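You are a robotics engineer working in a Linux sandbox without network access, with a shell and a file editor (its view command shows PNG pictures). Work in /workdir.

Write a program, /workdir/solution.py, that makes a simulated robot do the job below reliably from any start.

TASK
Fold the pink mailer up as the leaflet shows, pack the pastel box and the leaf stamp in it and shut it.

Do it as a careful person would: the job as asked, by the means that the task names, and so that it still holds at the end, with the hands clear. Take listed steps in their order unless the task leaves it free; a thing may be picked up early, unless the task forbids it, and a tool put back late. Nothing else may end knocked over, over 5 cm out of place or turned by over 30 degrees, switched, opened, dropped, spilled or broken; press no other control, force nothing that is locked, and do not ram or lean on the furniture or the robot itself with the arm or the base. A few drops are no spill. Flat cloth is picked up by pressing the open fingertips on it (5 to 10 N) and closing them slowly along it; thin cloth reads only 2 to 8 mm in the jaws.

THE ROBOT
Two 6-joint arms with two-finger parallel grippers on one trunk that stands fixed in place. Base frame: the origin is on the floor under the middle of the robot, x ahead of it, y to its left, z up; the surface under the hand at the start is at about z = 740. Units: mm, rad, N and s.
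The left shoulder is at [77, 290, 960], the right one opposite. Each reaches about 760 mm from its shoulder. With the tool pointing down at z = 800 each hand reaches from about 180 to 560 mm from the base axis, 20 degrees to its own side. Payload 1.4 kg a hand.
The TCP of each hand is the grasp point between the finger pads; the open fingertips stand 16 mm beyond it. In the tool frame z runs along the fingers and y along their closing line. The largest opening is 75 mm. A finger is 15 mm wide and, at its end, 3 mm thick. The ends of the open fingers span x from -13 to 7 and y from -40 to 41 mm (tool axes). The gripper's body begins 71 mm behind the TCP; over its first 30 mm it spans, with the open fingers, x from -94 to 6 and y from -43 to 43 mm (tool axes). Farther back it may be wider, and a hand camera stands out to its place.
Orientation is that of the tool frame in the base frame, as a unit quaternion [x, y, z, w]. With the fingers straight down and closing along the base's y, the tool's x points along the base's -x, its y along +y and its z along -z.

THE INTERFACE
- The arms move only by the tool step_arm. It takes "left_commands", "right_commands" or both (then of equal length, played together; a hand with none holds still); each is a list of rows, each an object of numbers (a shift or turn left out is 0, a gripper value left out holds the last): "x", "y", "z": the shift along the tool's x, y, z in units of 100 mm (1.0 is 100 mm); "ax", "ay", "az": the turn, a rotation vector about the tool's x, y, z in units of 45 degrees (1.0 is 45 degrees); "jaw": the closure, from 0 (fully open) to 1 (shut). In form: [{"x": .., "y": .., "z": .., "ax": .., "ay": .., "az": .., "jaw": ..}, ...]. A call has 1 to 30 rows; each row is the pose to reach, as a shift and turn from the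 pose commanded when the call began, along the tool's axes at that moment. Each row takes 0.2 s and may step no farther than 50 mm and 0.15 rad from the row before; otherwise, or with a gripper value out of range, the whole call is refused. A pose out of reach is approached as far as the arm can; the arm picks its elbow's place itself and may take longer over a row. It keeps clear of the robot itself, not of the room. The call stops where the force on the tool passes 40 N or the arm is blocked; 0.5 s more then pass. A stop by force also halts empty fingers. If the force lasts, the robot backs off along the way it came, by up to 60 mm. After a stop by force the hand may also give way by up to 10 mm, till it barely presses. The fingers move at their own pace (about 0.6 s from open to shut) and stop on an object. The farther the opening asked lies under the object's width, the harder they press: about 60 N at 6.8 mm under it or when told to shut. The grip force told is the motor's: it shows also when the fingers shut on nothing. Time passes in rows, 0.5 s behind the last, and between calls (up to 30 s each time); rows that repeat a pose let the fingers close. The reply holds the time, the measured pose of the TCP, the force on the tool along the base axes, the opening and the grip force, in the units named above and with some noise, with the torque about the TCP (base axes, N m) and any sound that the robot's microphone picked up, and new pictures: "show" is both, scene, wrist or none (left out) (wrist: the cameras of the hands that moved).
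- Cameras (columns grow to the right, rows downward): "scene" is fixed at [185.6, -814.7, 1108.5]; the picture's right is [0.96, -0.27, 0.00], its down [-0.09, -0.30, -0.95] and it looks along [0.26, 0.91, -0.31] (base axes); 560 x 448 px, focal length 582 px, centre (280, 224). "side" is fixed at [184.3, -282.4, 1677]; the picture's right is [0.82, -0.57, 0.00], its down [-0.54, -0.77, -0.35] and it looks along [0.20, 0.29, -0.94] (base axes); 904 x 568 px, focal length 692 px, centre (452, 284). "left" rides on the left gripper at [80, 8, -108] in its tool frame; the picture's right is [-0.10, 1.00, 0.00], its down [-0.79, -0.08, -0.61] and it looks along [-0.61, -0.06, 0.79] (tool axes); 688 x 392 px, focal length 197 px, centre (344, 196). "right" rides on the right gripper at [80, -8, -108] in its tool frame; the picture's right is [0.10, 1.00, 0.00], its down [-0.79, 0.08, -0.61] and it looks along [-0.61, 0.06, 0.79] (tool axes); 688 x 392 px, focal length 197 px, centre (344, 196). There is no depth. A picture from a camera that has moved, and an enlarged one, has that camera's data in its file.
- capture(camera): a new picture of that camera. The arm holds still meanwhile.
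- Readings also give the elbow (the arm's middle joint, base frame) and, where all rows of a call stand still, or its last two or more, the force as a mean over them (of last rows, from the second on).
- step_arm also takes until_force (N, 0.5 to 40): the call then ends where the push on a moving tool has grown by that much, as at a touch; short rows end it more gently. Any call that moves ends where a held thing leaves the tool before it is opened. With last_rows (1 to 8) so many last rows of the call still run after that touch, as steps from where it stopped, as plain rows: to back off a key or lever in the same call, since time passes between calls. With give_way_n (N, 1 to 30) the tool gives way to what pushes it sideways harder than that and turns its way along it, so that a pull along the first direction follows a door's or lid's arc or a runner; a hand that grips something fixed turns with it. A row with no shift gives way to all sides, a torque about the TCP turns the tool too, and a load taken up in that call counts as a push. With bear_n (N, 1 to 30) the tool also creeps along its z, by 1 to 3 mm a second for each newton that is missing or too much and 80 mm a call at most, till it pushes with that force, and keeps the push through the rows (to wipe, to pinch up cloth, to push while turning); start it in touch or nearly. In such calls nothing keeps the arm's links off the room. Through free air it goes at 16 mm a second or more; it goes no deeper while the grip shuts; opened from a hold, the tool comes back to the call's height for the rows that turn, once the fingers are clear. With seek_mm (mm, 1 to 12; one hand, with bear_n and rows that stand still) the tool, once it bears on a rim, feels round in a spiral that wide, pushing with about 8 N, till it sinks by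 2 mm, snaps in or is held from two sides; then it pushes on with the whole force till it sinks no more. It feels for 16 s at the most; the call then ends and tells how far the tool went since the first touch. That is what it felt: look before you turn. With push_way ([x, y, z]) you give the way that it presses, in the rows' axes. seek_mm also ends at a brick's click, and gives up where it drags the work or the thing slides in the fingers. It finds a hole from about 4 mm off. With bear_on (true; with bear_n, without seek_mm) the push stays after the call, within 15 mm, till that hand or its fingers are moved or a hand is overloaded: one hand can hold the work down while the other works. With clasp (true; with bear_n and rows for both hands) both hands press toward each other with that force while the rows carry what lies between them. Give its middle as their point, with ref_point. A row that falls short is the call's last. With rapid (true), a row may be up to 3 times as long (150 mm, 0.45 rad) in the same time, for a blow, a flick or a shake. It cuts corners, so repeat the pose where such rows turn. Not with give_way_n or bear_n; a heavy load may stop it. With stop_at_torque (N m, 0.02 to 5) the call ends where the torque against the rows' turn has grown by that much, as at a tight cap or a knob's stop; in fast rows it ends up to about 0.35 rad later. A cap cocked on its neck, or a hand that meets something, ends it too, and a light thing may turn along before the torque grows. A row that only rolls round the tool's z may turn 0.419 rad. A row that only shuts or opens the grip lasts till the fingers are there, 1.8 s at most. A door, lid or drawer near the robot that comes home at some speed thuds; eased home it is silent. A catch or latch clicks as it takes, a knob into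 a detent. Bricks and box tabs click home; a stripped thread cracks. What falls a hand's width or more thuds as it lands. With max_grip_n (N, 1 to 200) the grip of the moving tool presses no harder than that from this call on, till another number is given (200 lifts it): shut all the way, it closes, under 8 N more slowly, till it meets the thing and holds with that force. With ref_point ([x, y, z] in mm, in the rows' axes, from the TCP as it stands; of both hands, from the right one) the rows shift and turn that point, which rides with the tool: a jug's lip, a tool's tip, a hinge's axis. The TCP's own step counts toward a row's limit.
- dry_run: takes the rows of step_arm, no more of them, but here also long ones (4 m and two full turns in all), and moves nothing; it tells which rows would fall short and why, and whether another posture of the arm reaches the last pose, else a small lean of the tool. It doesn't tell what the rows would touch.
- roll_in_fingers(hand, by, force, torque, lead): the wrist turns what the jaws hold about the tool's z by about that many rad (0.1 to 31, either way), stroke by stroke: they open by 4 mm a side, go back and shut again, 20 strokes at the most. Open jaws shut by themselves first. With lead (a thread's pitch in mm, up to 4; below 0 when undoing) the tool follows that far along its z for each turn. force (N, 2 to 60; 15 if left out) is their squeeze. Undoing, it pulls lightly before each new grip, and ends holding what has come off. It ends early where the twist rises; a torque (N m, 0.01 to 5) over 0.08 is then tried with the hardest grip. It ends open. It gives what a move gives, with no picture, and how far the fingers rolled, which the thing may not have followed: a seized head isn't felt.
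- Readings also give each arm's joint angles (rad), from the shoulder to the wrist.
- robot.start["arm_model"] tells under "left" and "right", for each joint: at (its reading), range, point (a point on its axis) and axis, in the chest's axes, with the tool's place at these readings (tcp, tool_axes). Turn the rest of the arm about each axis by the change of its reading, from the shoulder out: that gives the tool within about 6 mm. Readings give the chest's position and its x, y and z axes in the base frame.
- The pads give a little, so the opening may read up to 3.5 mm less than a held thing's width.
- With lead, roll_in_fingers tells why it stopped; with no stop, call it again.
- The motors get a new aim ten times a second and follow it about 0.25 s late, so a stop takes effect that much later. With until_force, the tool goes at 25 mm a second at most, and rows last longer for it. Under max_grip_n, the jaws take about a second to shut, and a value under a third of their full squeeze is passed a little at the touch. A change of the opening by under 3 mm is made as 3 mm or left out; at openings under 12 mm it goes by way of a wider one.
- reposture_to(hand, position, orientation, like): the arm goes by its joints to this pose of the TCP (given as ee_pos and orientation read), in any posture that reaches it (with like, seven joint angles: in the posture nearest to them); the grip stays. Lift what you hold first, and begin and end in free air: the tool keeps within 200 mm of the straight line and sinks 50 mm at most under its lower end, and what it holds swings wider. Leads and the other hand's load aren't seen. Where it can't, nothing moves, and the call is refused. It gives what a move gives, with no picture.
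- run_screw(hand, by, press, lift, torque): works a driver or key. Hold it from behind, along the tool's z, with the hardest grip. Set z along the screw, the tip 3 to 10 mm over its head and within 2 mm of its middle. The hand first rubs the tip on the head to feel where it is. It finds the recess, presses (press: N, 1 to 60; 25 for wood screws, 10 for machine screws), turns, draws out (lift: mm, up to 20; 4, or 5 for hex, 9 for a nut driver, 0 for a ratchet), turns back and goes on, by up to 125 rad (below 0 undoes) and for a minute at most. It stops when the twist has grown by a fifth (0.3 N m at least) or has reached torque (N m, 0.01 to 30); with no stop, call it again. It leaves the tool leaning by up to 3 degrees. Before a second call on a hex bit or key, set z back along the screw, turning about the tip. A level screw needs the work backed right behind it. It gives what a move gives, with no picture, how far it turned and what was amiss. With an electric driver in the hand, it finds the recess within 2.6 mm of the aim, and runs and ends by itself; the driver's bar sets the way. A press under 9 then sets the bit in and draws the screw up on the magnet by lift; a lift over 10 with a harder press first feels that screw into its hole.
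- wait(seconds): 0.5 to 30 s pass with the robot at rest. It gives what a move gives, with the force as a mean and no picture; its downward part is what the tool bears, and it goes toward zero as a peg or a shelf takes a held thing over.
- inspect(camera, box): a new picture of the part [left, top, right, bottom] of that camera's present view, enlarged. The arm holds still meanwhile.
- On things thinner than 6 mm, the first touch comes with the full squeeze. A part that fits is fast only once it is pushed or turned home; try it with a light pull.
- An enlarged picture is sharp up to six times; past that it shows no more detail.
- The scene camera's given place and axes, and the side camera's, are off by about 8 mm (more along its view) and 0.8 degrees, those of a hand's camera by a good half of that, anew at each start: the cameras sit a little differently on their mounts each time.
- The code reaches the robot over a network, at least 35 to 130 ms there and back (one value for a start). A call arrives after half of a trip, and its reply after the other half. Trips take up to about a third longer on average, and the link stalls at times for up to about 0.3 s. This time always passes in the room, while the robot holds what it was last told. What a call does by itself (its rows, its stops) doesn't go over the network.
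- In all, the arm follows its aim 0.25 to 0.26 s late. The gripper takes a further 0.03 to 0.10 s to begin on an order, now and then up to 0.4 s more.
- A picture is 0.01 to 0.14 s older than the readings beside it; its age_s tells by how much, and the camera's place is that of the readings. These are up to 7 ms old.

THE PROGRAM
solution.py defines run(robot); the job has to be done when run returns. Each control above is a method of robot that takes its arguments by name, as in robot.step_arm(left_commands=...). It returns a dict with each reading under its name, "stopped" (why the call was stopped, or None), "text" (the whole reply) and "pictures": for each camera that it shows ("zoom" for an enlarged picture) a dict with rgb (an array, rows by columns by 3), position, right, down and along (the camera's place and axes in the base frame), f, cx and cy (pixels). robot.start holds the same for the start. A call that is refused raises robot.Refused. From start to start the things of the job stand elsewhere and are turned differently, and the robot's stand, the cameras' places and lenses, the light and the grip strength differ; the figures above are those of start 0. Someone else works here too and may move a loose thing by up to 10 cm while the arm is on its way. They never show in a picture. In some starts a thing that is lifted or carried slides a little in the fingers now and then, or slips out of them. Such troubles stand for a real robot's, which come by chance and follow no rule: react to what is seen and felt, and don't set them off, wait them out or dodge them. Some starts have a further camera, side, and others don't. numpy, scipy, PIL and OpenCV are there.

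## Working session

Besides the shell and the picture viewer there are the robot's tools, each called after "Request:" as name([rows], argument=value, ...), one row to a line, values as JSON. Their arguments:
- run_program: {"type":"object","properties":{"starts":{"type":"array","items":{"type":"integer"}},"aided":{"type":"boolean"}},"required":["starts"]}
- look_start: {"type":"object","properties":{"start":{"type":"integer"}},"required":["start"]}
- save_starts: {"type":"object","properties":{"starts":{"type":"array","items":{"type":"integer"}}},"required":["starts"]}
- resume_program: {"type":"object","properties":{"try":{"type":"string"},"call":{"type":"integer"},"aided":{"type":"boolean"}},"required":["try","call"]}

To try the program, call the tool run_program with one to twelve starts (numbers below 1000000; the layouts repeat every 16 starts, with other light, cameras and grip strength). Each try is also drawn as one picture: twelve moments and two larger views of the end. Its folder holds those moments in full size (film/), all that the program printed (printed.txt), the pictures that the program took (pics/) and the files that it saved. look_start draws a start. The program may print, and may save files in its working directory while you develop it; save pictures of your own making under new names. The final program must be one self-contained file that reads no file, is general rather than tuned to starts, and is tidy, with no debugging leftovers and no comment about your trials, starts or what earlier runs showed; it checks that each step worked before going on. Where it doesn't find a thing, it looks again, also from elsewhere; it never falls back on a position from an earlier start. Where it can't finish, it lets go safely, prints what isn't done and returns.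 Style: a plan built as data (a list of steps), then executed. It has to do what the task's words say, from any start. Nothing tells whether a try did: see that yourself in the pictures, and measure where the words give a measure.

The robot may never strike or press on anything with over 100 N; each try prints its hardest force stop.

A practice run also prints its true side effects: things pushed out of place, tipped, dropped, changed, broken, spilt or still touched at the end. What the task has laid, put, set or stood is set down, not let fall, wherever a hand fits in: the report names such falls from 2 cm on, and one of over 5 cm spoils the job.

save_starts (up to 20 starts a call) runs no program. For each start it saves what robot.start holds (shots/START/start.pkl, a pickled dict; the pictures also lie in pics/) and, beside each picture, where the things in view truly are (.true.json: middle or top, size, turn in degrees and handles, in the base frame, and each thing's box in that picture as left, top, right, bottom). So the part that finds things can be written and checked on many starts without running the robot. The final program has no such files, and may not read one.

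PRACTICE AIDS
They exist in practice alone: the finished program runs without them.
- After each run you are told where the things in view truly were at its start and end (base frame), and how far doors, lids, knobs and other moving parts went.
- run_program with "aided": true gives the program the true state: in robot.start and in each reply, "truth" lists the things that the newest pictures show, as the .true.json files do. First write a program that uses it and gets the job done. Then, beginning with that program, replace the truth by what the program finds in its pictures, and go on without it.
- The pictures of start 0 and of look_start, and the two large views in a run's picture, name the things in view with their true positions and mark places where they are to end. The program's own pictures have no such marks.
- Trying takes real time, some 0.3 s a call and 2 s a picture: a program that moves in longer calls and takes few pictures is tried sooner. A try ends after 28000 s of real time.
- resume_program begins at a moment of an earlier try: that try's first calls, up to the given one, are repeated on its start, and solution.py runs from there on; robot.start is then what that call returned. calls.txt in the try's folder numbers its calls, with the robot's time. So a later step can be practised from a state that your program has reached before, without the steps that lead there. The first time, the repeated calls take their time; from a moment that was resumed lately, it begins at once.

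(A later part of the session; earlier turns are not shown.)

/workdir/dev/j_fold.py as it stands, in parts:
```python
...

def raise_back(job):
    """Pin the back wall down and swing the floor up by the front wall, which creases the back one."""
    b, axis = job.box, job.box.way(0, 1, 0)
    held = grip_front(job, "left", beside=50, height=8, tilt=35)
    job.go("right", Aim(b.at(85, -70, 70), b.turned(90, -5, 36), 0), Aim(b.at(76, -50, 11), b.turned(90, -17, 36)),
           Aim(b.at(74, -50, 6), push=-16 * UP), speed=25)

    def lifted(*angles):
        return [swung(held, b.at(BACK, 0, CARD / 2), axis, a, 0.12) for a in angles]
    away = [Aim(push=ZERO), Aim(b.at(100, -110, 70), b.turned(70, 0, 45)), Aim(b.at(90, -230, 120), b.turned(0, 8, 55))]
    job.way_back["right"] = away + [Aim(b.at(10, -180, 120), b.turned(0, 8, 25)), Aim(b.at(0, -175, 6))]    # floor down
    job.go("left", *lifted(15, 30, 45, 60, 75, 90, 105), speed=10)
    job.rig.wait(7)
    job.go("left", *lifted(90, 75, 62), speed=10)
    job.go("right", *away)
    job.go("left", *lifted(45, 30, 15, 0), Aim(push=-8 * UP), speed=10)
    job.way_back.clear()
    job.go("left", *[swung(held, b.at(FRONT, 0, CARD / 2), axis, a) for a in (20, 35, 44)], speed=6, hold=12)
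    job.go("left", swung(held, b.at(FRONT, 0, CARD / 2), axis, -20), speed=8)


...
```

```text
truly, at the end (base frame, mm): pink mailer middle [357.0, 6.0, 741.0], turned -88.0 degrees; pastel box middle [356.0, 16.0, 752.0], turned -88.0 degrees; pink mailer inside top [361.0, 6.0, 743.0], turned -88.0 degrees; leaf stamp middle [354.0, -3.0, 770.0], turned -88.0 degrees; pink mailer right wall top middle [360.0, -79.0, 802.0], turned to 93.8 degrees (shut 90.0, open 0.0); pink mailer left wall top middle [354.0, 91.0, 802.0], turned to 92.1 degrees (shut 90.0, open 0.0); pink mailer right outer wall middle [360.0, -83.0, 772.0], turned to 89.6 degrees (shut 90.0, open 0.0); pink mailer left outer wall middle [354.0, 94.0, 772.0], turned to 89.6 degrees (shut 90.0, open 0.0); pink mailer right front ear middle [331.0, -80.0, 771.0], turned to 89.4 degrees (shut 90.0, open 0.0); pink mailer left front ear middle [325.0, 90.0, 771.0], turned to 89.4 degrees (shut 90.0, open 0.0); pink mailer left inner wall middle [354.0, 87.0, 773.0], turned to 87.2 degrees (shut 90.0, open 0.0); pink mailer right inner wall middle [360.0, -75.0, 772.0], turned to 85.5 degrees (shut 90.0, open 0.0); pink mailer left lid wing middle [356.0, 82.0, 778.0], turned to 92.3 degrees (shut 90.0, open 0.0); pink mailer right lid wing middle [361.0, -69.0, 778.0], turned to 94.6 degrees (shut 90.0, open 0.0); pink mailer left back ear middle [383.0, 92.0, 770.0], turned to 89.5 degrees (shut 90.0, open 0.0); pink mailer right back ear middle [388.0, -78.0, 770.0], turned to 89.5 degrees (shut 90.0, open 0.0)
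truly, parts that move: pink mailer left front ear turns from 90 (shut) to 0 (open) degrees: -0 at the start, -28.4 to 155 on the way, 89.4 at the end; pink mailer left outer wall turns from 90 (shut) to 0 (open) degrees: -0 at the start, -0.2 to 90.4 on the way, 89.6 at the end; pink mailer front wall turns from 90 (shut) to 0 (open) degrees: 0 at the start, 0 to 148.8 on the way, 89.2 at the end; pink mailer left wall top turns from 90 (shut) to 0 (open) degrees: -0 at the start, -0 to 98.8 on the way, 92.1 at the end; pink mailer left inner wall turns from 90 (shut) to 0 (open) degrees: -0 at the start, -0.1 to 110.7 on the way, 87.2 at the end; pink mailer left back ear turns from 90 (shut) to 0 (open) degrees: 0 at the start, -29.2 to 151 on the way, 89.5 at the end; pink mailer back wall turns from 90 (shut) to 0 (open) degrees: -0 at the start, -0.1 to 148.7 on the way, 91.2 at the end; pink mailer right front ear turns from 90 (shut) to 0 (open) degrees: -0 at the start, -28.4 to 155.8 on the way, 89.4 at the end
The mailer is folded, packed and shut.

start 297: the program ran to its end; ended at 1232 s after 525 calls; force stops 0; side effects: none; picture: runs/106_start297/film.png
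truly, at the start (base frame, mm): pink mailer middle [373.0, 29.0, 741.0], turned -110.0 degrees; pastel box middle [479.0, 321.0, 749.0], turned -139.0 degrees; pink mailer inside top [377.0, 28.0, 743.0], turned -110.0 degrees; leaf stamp middle [497.0, -303.0, 749.0], turned 50.0 degrees; pink mailer right wall top middle [320.0, -114.0, 741.0], turned to -0.0 degrees (shut 90.0, open 0.0); pink mailer right inner wall middle [308.0, -145.0, 741.0], turned to -0.0 degrees (shut 90.0, open 0.0); pink mailer right outer wall middle [332.0, -83.0, 741.0], turned to -0.0 degrees (shut 90.0, open 0.0); pink mailer right front ear middle [260.0, -44.0, 741.0], turned to -0.0 degrees (shut 90.0, open 0.0); pink mailer right back ear middle [411.0, -100.0, 741.0], turned to 0.0 degrees (shut 90.0, open 0.0); pink mailer right lid wing middle [491.0, -121.0, 741.0], turned to 0.0 degrees (shut 90.0, open 0.0); pink mailer front wall middle [297.0, 58.0, 741.0], turned to 0.0 degrees (shut 90.0, open 0.0); pink mailer back wall middle [450.0, 0.0, 741.0], turned to -0.0 degrees (shut 90.0, open 0.0); pink mailer lid middle [525.0, -28.0, 741.0], turned to -0.0 degrees (shut 90.0, open 0.0); pink mailer left front ear middle [335.0, 158.0, 741.0], turned to -0.0 degrees (shut 90.0, open 0.0); pink mailer left outer wall middle [415.0, 141.0, 741.0], turned to -0.0 degrees (shut 90.0, open 0.0); pink mailer left back ear middle [486.0, 102.0, 741.0], turned to 0.0 degrees (shut 90.0, open 0.0)
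truly, at the end (base frame, mm): pink mailer middle [364.0, 12.0, 741.0], turned -87.0 degrees; pastel box middle [362.0, 21.0, 752.0], turned 93.0 degrees; pink mailer inside top [368.0, 13.0, 743.0], turned -87.0 degrees; leaf stamp middle [361.0, 1.0, 770.0], turned 92.0 degrees; pink mailer left wall top middle [359.0, 97.0, 802.0], turned to 94.2 degrees (shut 90.0, open 0.0); pink mailer right wall top middle [368.0, -73.0, 802.0], turned to 93.8 degrees (shut 90.0, open 0.0); pink mailer left outer wall middle [359.0, 101.0, 772.0], turned to 89.6 degrees (shut 90.0, open 0.0); pink mailer right outer wall middle [369.0, -76.0, 772.0], turned to 89.6 degrees (shut 90.0, open 0.0); pink mailer right front ear middle [339.0, -74.0, 771.0], turned to 89.4 degrees (shut 90.0, open 0.0); pink mailer left front ear middle [330.0, 96.0, 771.0], turned to 89.4 degrees (shut 90.0, open 0.0); pink mailer left inner wall middle [360.0, 94.0, 772.0], turned to 85.2 degrees (shut 90.0, open 0.0); pink mailer left lid wing middle [361.0, 88.0, 778.0], turned to 92.8 degrees (shut 90.0, open 0.0); pink mailer right inner wall middle [368.0, -69.0, 772.0], turned to 85.5 degrees (shut 90.0, open 0.0); pink mailer right lid wing middle [369.0, -63.0, 778.0], turned to 95.1 degrees (shut 90.0, open 0.0); pink mailer left back ear middle [388.0, 99.0, 770.0], turned to 89.5 degrees (shut 90.0, open 0.0); pink mailer right back ear middle [397.0, -71.0, 770.0], turned to 89.5 degrees (shut 90.0, open 0.0)
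truly, parts that move: pink mailer right wall top turns from 90 (shut) to 0 (open) degrees: -0 at the start, -0 to 99.4 on the way, 93.8 at the end; pink mailer right inner wall turns from 90 (shut) to 0 (open) degrees: -0 at the start, -0.1 to 110.4 on the way, 85.5 at the end; pink mailer right outer wall turns from 90 (shut) to 0 (open) degrees: -0 at the start, -0.2 to 90.4 on the way, 89.6 at the end; pink mailer right front ear turns from 90 (shut) to 0 (open) degrees: -0 at the start, -27.8 to 153.5 on the way, 89.4 at the end; pink mailer right back ear turns from 90 (shut) to 0 (open) degrees: 0 at the start, -26.9 to 157.6 on the way, 89.5 at the end; pink mailer right lid wing turns from 90 (shut) to 0 (open) degrees: 0 at the start, -1.5 to 168.6 on the way, 95.1 at the end; pink mailer front wall turns from 90 (shut) to 0 (open) degrees: 0 at the start, 0 to 148.5 on the way, 89.2 at the end; pink mailer back wall turns from 90 (shut) to 0 (open) degrees: -0 at the start, -0.1 to 147.6 on the way, 91.2 at the end
The mailer is folded, packed and shut.
```

View /workdir/runs/106_start290/film.png

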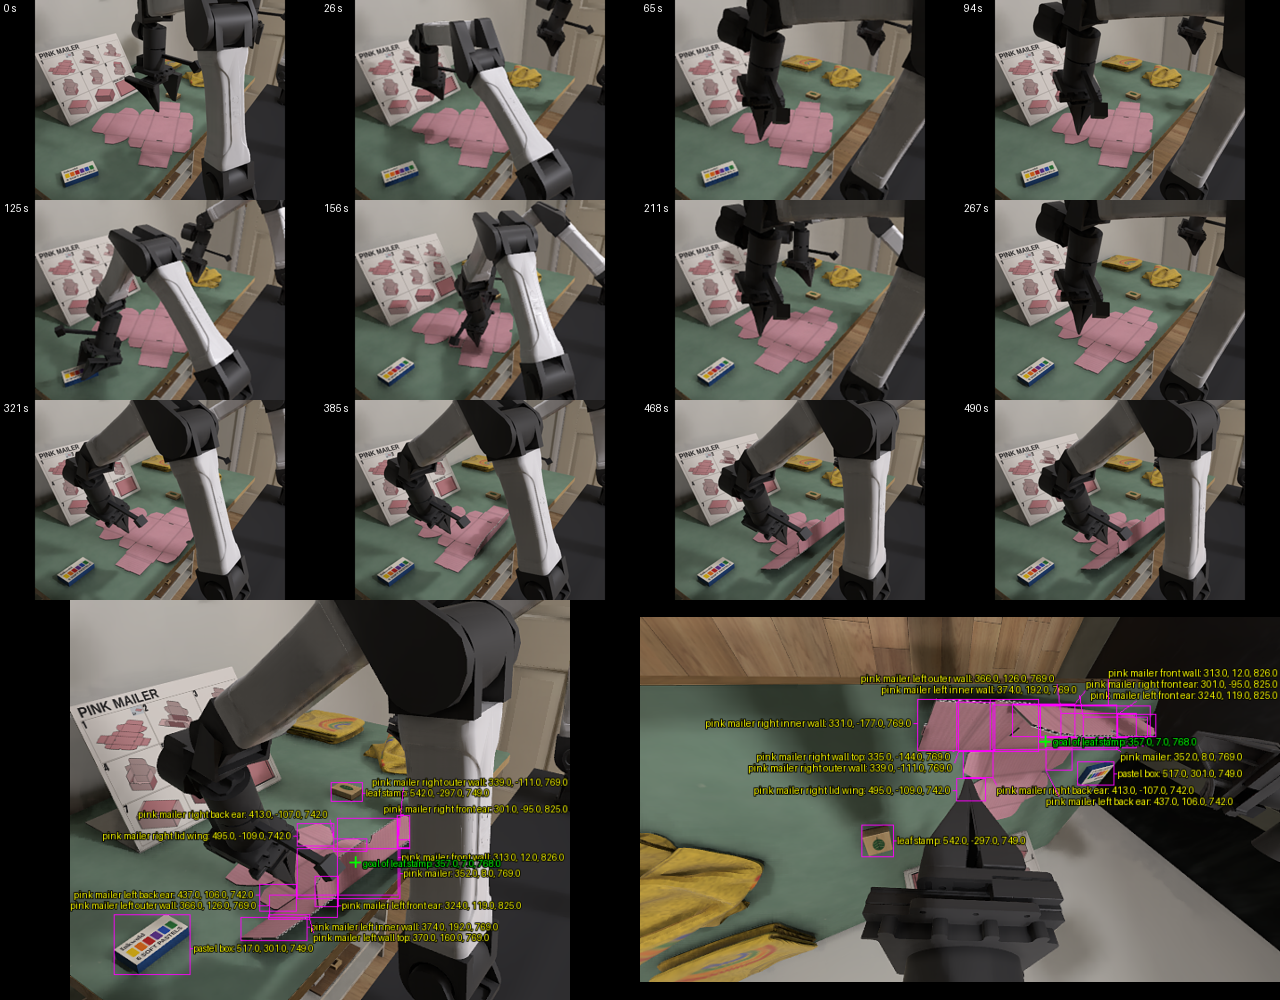

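```bash
cd /workdir; tail -75 runs/106_start290/calls.txt | tr '\n' ';'; ls runs/106_start290/pics | grep png | tail -24 | tr '\n' ' '; awk '/STEP 3 raise the back/,/STEP 4/' runs/100_start281/log.txt | cut -c1-170; for r in runs/097_* runs/093_*; do awk '/STEP 3 raise the back/,/STEP 4/' $r/log.txt | grep -E "raise_back (12|13|14|15|16|17|18|19|20|21)" | sed 's/|.*//' | tr -s ' ' | sed 's/raise_back//' | tr '\n' ';' | cut -c1-260; echo; done
```

```text
181 320.8 s capture;182 320.9 s capture;183 324.6 s step_arm;184 329.4 s step_arm;185 330.2 s step_arm;186 331.0 s step_arm;187 331.8 s step_arm;188 332.5 s step_arm;189 334.3 s step_arm;190 337.3 s step_arm;191 340.0 s step_arm;192 342.9 s step_arm;193 347.4 s wait;194 349.6 s step_arm;195 352.2 s step_arm;196 353.0 s step_arm;197 353.8 s step_arm;198 354.6 s step_arm;199 355.4 s step_arm;200 357.3 s step_arm;201 359.6 s step_arm;202 362.5 s step_arm;203 364.9 s step_arm;204 369.5 s wait;205 372.9 s step_arm;206 374.5 s step_arm;207 380.7 s step_arm;208 384.7 s step_arm;209 384.8 s capture;210 384.9 s capture;211 385.0 s capture;212 391.2 s step_arm;213 394.5 s step_arm;214 397.3 s step_arm;215 398.9 s step_arm;216 404.7 s step_arm;217 406.7 s step_arm;218 406.8 s capture;219 406.9 s capture;220 407.0 s capture;221 414.1 s step_arm;222 417.2 s step_arm;223 422.6 s step_arm;224 427.4 s step_arm;225 435.0 s wait;226 437.4 s step_arm;227 442.5 s step_arm;228 446.1 s step_arm;229 451.6 s step_arm;230 454.6 s step_arm;231 457.8 s step_arm;232 459.5 s step_arm;233 465.9 s step_arm;234 466.0 s capture;235 466.1 s capture;236 466.2 s capture;237 467.7 s capture;238 467.8 s capture;239 467.9 s capture;240 471.9 s step_arm;241 474.1 s step_arm;242 474.2 s capture;243 474.3 s capture;244 474.4 s capture;245 477.5 s step_arm;246 479.7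 s step_arm;247 479.8 s capture;248 479.9 s capture;249 480.0 s capture;250 482.6 s reposture_to;251 485.0 s step_arm;252 485.8 s reposture_to;253 486.6 s reposture_to;254 489.0 s step_arm;255 489.8 s reposture_to;187_left.png 188_right.png 189_scene.png 207_left.png 208_right.png 209_scene.png 239_left.png 240_right.png 241_scene.png 249_left.png 250_right.png 251_scene.png 267_left.png 268_right.png 269_scene.png 270_left.png 271_right.png 272_scene.png 275_left.png 276_right.png 277_scene.png 280_left.png 281_right.png 282_scene.png [202]318s STEP 3 raise the back wall
[203]   grip_front 7  | L -62,50,8 m -1,0,0 f 0,0,0 w45.6
[204]   grip_front 8 F=90 | L -51,49,8 m 0,-1,0 f 0,0,-1 w2.4
[205]   raise_back 4  | R 75,-55,6 m 1,-5,0 f 0,1,-16 F18
[206]   raise_back 11 M394,13,-2,91 F=17 B=91 | L 60,51,109 m -24,1,10 f 4,-1,-2 w2.4
[208]   raise_back 13 M367,14,-2,60 F=39 B=60 | L 4,52,97 m -5,2,1 f 1,-1,-2 w2.4
[209]   raise_back 14 M370,13,-2,59 B=58 | R 88,-228,122 m -2,2,2 f 0,-1,0
[210]   raise_back 15 M342,13,-1,0 F=89 B=44 | L -49,51,8 m 3,1,0 f -1,0,-6 w2.4
[211]   raise_back 17 M343,13,-1,6 F=124 | L -43,50,16 m 4,0,10 f 0,-1,-9 w2.4
[212]   raise_back 18 M342,14,-1,0 F=70 | L -51,52,8 m 3,2,0 f -1,0,-7 w2.4
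[214]   let_go 4  | L -47,49,11 m 7,-1,3 f -2,1,1 w24.0
[218] LOOK 345,4,-3 err [ 2.8 -9.6 -1.5] F=68-0 B=44+1 1s
[218]378s STEP 4 set the back wall upright
[228]  13 M366,1,-3,61 F=37 B=61 ;[229]  14 M368,1,-2,59 F=39 B=58 ;[230]  15 M340,1,-2,0 F=89 B=45 ;[231]  17 M342,1,-3,4 F=126 ;[232]  18 M341,2,-2,0 F=69 ;

[200]  13 M433,-6,-4,59 F=40 B=59 ;[201]  14 M438,-7,-3,58 B=57 ;[202]  15 M410,-5,-3,0 F=89 B=44 ;[203]  17 M411,-5,-3,4 F=126 ;[204]  18 M410,-5,-3,0 F=70 ;

[224]  13 M370,6,-3,60 F=38 B=60 ;[225]  14 M375,5,-2,59 B=58 ;[226]  15 M344,6,-2,0 F=90 B=45 ;[227]  17 M346,6,-2,4 F=126 ;[228]  18 M346,6,-2,0 F=69 ;

[225]  13 M384,8,-2,59 F=39 B=59 ;[226]  14 M387,8,-1,57 F=41 B=57 ;[227]  15 M360,7,0,0 F=89 B=44 ;[228]  17 F=129 B=40 ;[229]  18 F=69 ;

[208]  13 M382,4,-4,61 F=38 B=60 ;[209]  14 M384,4,-3,58 F=41 B=57 ;[210]  15 M354,3,-2,0 F=90 B=44 ;[211]  17 M357,3,-3,7 F=123 ;[212]  18 M354,6,-2,0 F=70 ;

[211]  13 M383,4,-3,61 F=38 B=61 ;[212]  14 M386,3,-2,59 F=40 B=58 ;[213]  15 M358,3,-1,0 F=89 B=45 ;[214]  17 M359,3,-2,5 F=124 ;[215]  18 M357,5,-1,0 F=70 ;

[490]  13 M339,2,-4,60 B=60 F=38 ;[491]  14 M342,2,-3,58 B=57 F=40 ;[492]  15 M314,1,-2,0 B=44 F=89 ;[493]  17 M315,1,-3,5 F=125 ;[494]  18 M315,3,-2,0 F=76 ;

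[229]  13 M367,8,-3,60 F=38 B=60 ;[230]  14 M369,8,-2,59 B=58 ;[231]  15 M341,6,-2,0 F=89 B=44 ;[232]  17 M342,6,-2,4 F=126 ;[233]  18 M341,7,-2,0 F=70 ;

[311]  13 M368,9,-3,60 F=39 B=60 ;[312]  14 M370,8,-2,59 ;[313]  15 M343,7,-2,0 F=89 B=45 ;[314]  17 M344,8,-2,5 F=125 ;[315]  18 M343,9,-1,0 F=70 ;

[207]  13 M361,1,-5,60 F=39 B=60 ;[208]  14 M363,1,-4,58 F=40 B=57 ;[209]  15 M335,2,-3,0 F=89 B=44 ;[210]  17 M336,2,-4,5 F=125 ;[211]  18 M335,2,-3,0 F=69 ;

[203]  13 M382,-4,-4,60 F=38 B=60 ;[204]  14 M383,-4,-3,58 F=40 B=57 ;[205]  15 M354,-3,-2,0 F=89 B=44 ;[206]  17 M357,-3,-3,7 F=123 ;[207]  18 M356,-3,-2,0 F=70 ;

[249]  13 M374,5,-3,59 F=40 B=59 ;[250]  14 M378,4,-2,57 B=56 ;[251]  15 M348,4,-1,0 F=89 B=44 ;[252]  17 M349,4,-2,4 F=127 ;[253]  18 M349,5,-2,0 F=70 B=42 ;

[230]  13 M378,1,-3,60 F=39 B=60 ;[231]  14 M381,1,-2,58 F=41 B=57 ;[232]  15 M353,0,-2,0 F=89 B=44 ;[233]  17 M354,0,-3,6 F=124 ;[234]  18 M353,1,-2,0 F=70 ;

[229]  13 M372,5,-3,60 F=39 B=59 ;[230]  14 M374,5,-2,58 F=41 B=57 ;[231]  15 M345,5,-1,0 F=90 B=44 ;[232]  17 F=129 B=40 ;[233]  18 M347,5,-1,0 F=69 ;

[218]  13 M362,10,-3,59 F=39 B=59 ;[219]  14 M366,11,-2,57 F=41 B=56 ;[220]  15 M336,10,-2,0 F=89 B=44 ;[221]  17 F=130 B=39 ;[222]  18 F=69 ;

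[208]  13 M380,-10,-5,60 F=39 B=60 ;[209]  14 M385,-11,-5,59 B=58 ;[210]  15 M356,-9,-4,0 F=89 B=45 ;[211]  17 M356,-8,-5,5 F=124 ;[212]  18 M355,-8,-4,0 F=70 ;

[227]  13 M368,1,-4,61 F=37 B=61 ;[228]  14 M371,2,-3,58 F=40 B=57 ;[229]  15 M343,1,-2,0 F=90 B=45 ;[230]  17 M344,1,-4,4 F=125 ;[231]  18 M343,2,-2,0 F=69 ;

[191]  13 M379,2,-4,60 F=39 B=60 ;[192]  14 M382,1,-3,59 B=58 ;[193]  15 M353,1,-2,0 F=89 B=45 ;[194]  17 M354,1,-3,5 F=124 ;[195]  18 M352,3,-2,0 F=70 ;

[238]  13 M336,-2,-3,61 F=37 B=61 ;[239]  14 M340,-2,-3,58 F=39 B=57 ;[240]  15 M309,-2,-2,0 F=89 B=45 ;[241]  17 M310,-2,-3,4 F=125 ;[242]  18 M308,3,0,0 F=78 ;

[255]  13 M367,9,-3,60 F=39 B=60 ;[256]  14 M371,8,-2,58 B=58 ;[257]  15 M341,8,-2,0 F=89 B=44 ;[258]  17 M341,8,-2,6 F=124 ;[259]  18 M341,9,-1,0 F=70 ;

[242]  13 M361,1,-4,59 F=40 B=59 ;[243]  14 M366,2,-2,57 F=41 B=57 ;[244]  15 M336,1,-2,0 F=89 B=44 ;[245]  17 M338,1,-3,6 F=124 ;[246]  18 M338,1,-2,0 F=69 ;

[214]  13 M335,-5,-5,59 B=59 F=39 ;[215]  14 M337,-6,-4,58 B=57 ;[216]  15 M309,-6,-4,0 B=44 F=90 ;[217]  17 M308,-6,-5,3 F=127 ;[218]  18 M315,-1,0,2 lo=2 F=80 ;

[260]  13 M430,-2,-4,59 lbe=5 F=40 B=59 ;[261]  14 M436,-3,-3,58 B=57 ;[262]  15 M406,-3,-2,0 F=89 B=45 ;[263]  17 M408,-3,-3,7 F=122 ;[264]  18 M407,-2,-3,0 F=69 ;

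[205]  13 M369,10,-2,60 F=39 B=60 ;[206]  14 M372,10,-1,59 B=58 ;[207]  15 M345,10,0,0 F=89 B=45 ;[208]  17 M346,10,-1,2 F=128 B=42 ;[209]  18 M345,10,0,0 F=69 ;
```

```bash
cd /workdir; cmp solution.py old/final_106.py && echo same; wc -l solution.py dev/*; cat dev/k_plan.py
```

```text
same
  2043 solution.py
    75 dev/a_geom.py
   349 dev/b_arm.py
   171 dev/c_pic.py
   134 dev/d_flat.py
   186 dev/e_model.py
   110 dev/f_things.py
   192 dev/h_job.py
   236 dev/i_carry.py
   474 dev/j_fold.py
   116 dev/k_plan.py
   131 dev/z_dev.py
  4217 total
# ----------------------------------------------------------------------------------------------
# The plan
# ----------------------------------------------------------------------------------------------
@dataclass
class Step:
    what: str
    do: object              # does it, given the job
    done: object            # tells whether it is done, given the job
    expected: dict = None   # the folds that it should leave
    choices: tuple = ()     # the folds that it may leave instead
    needs: tuple = ()       # steps that are done before each try, unless they hold already
    tries: int = 3


def folded(least, *hinges):
    return lambda job: all(job.box.folds[hinge] >= least for hinge in hinges)


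ROOM = Step("make room", make_room, has_room)
SLIDE = Step("square the flat mailer up", slide_blank, partial(stands_right, within=(7, 20, 6)), needs=(ROOM,), tries=4)
DRAG = Step("draw the mailer to its workplace", drag_mailer,
            lambda job: stands_right(job) or job.box.folds["lid"] >= TUCKED, choices=(between("front", 40, 90),))
SQUARE = Step("square the front and back walls", square_walls,
              lambda job: bool(job.latched) or folded(80, "front", "back")(job), {"front": 88, "back": 88},
              (between("front", 70, 90), between("back", 70, 90)), (DRAG,), tries=2)


def ears_step(name):
    ears = [f"{name} {wall} ear" for wall in ("front", "back")]
    return Step(f"fold the {name} ears in", partial(fold_ears, name=name), folded(75, *ears), dict.fromkeys(ears, 87),
                (*[between(ear, -20, 100, 8) for ear in ears], between("front", 70, 90), between("back", 70, 90)),
                (DRAG,))


def side_step(name):
    hinges = [f"{name} {part}" for part in STRIP]
    states = [dict(zip(hinges, angles)) for angles in (
        (0, 0, 0), (7, 0, 0), (14, 1, 1), (25, 5, 5), (18, 18, 4), (18, 18, 18), (30, 25, 15), (45, 5, 5), (45, 20, 10),
        (45, 40, 10), (45, 40, 35), (45, 50, 60), (55, 55, 57), (90, 77, 94), (90, 78, 102), (90, 91, 89))]
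    choices = (states, between("front", 70, 90), between("back", 70, 90))
    flatten = Step(f"flatten the {name} side strip", partial(flatten_strip, name=name), partial(is_open, name=name),
                   states[5], choices, (DRAG, ROOM), tries=2)
    return Step(f"roll the {name} side wall over its ears", partial(fold_side, name=name),
                lambda job: name in job.latched and job.box.folds[hinges[0]] >= STANDING, states[-1],
                choices, (flatten, DRAG, ROOM, SQUARE), tries=5)


def wing_step(name):
    return Step(f"fold the {name} wing", partial(fold_wing, name=name), folded(85, name + " wing"),
                {name + " wing": 95}, (between(name + " wing", -15, 105, 15), between("lid", -20, 20)), (DRAG,))


PLAN = [
    Step("calibrate on the flat mailer", calibrate, calibrated),
    Step("calibrate at the workplace", calibrate, calibrated, needs=(ROOM, SLIDE)),
    Step("raise the front wall", raise_front, folded(55, "front"), {"front": 65}, (between("front", 0, 90),),
         (replace(SLIDE, done=partial(stands_right, within=(20, 30, 12))),), tries=6),
    Step("raise the back wall", raise_back, folded(33, "back"), {"back": 43},
         (between("back", 0, 60), between("front", 10, 90)), (ROOM, DRAG)),
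    Step("set the back wall upright", set_back, folded(78, "back"), {"back": 88},
         (between("back", 30, 100), between("lid", -10, 30), *[between(f"{name} back ear", -30, 0) for name in SIDE]),
         (DRAG,)),
    Step("set the front wall upright", set_front, folded(78, "front"), {"front": 86},
         (between("front", 30, 100), between("back", 70, 100),
          *[between(f"{name} front ear", -20, 0) for name in SIDE]), (DRAG,)),
    ears_step("right"),
    ears_step("left"),
    SQUARE,
    side_step("left"),
    side_step("right"),
    wing_step("left"),
    wing_step("right"),
    Step("fold the tuck flap", fold_tuck, folded(56, "tuck"), {"tuck": 70, "lid": -24},
         (between("lid", -40, 10), between("tuck", 0, 90, 15)), (DRAG,)),
    *[Step(f"pack the {what}", partial(pack, what=what), partial(packed, what=what), needs=(ROOM, DRAG), tries=5)
      for what in SIZES],
    Step("shut the lid", shut_lid, is_shut, {"lid": 91, "tuck": 88},
         (between("lid", -30, 90), between("tuck", 60, 105, 15)), (DRAG,)),
]


def attempt(job, step, action):
    """The result of an action, or None if it was cut short."""
    try:
        return action(job)
    except Trouble as trouble:
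        print(f"{step.what}: {trouble}")
        job.recover()


def carry_out(job, step):
    """Do a step, look at the result, and try again while it isn't done. Tells whether it is."""
    for _ in range(step.tries):
        for need in step.needs:
            if calibrated(job) and not need.done(job):
                carry_out(job, need)
        attempt(job, step, step.do)
        if calibrated(job):
            attempt(job, step, Job.park)
            job.look(step.expected, step.choices)
        if attempt(job, step, step.done):
            return True
    return False


def run(robot):
    job = Job(robot)
    for k, step in enumerate(PLAN):
        try:
            if not carry_out(job, step):
                raise Trouble(f"it was not possible to {step.what}")
        except Exception as trouble:
            print(f"Stopped: {trouble}. Not done: " + "; ".join(later.what for later in PLAN[k:]) + ".")
            job.recover()
            return
    print("The mailer is folded, packed and shut.")
```

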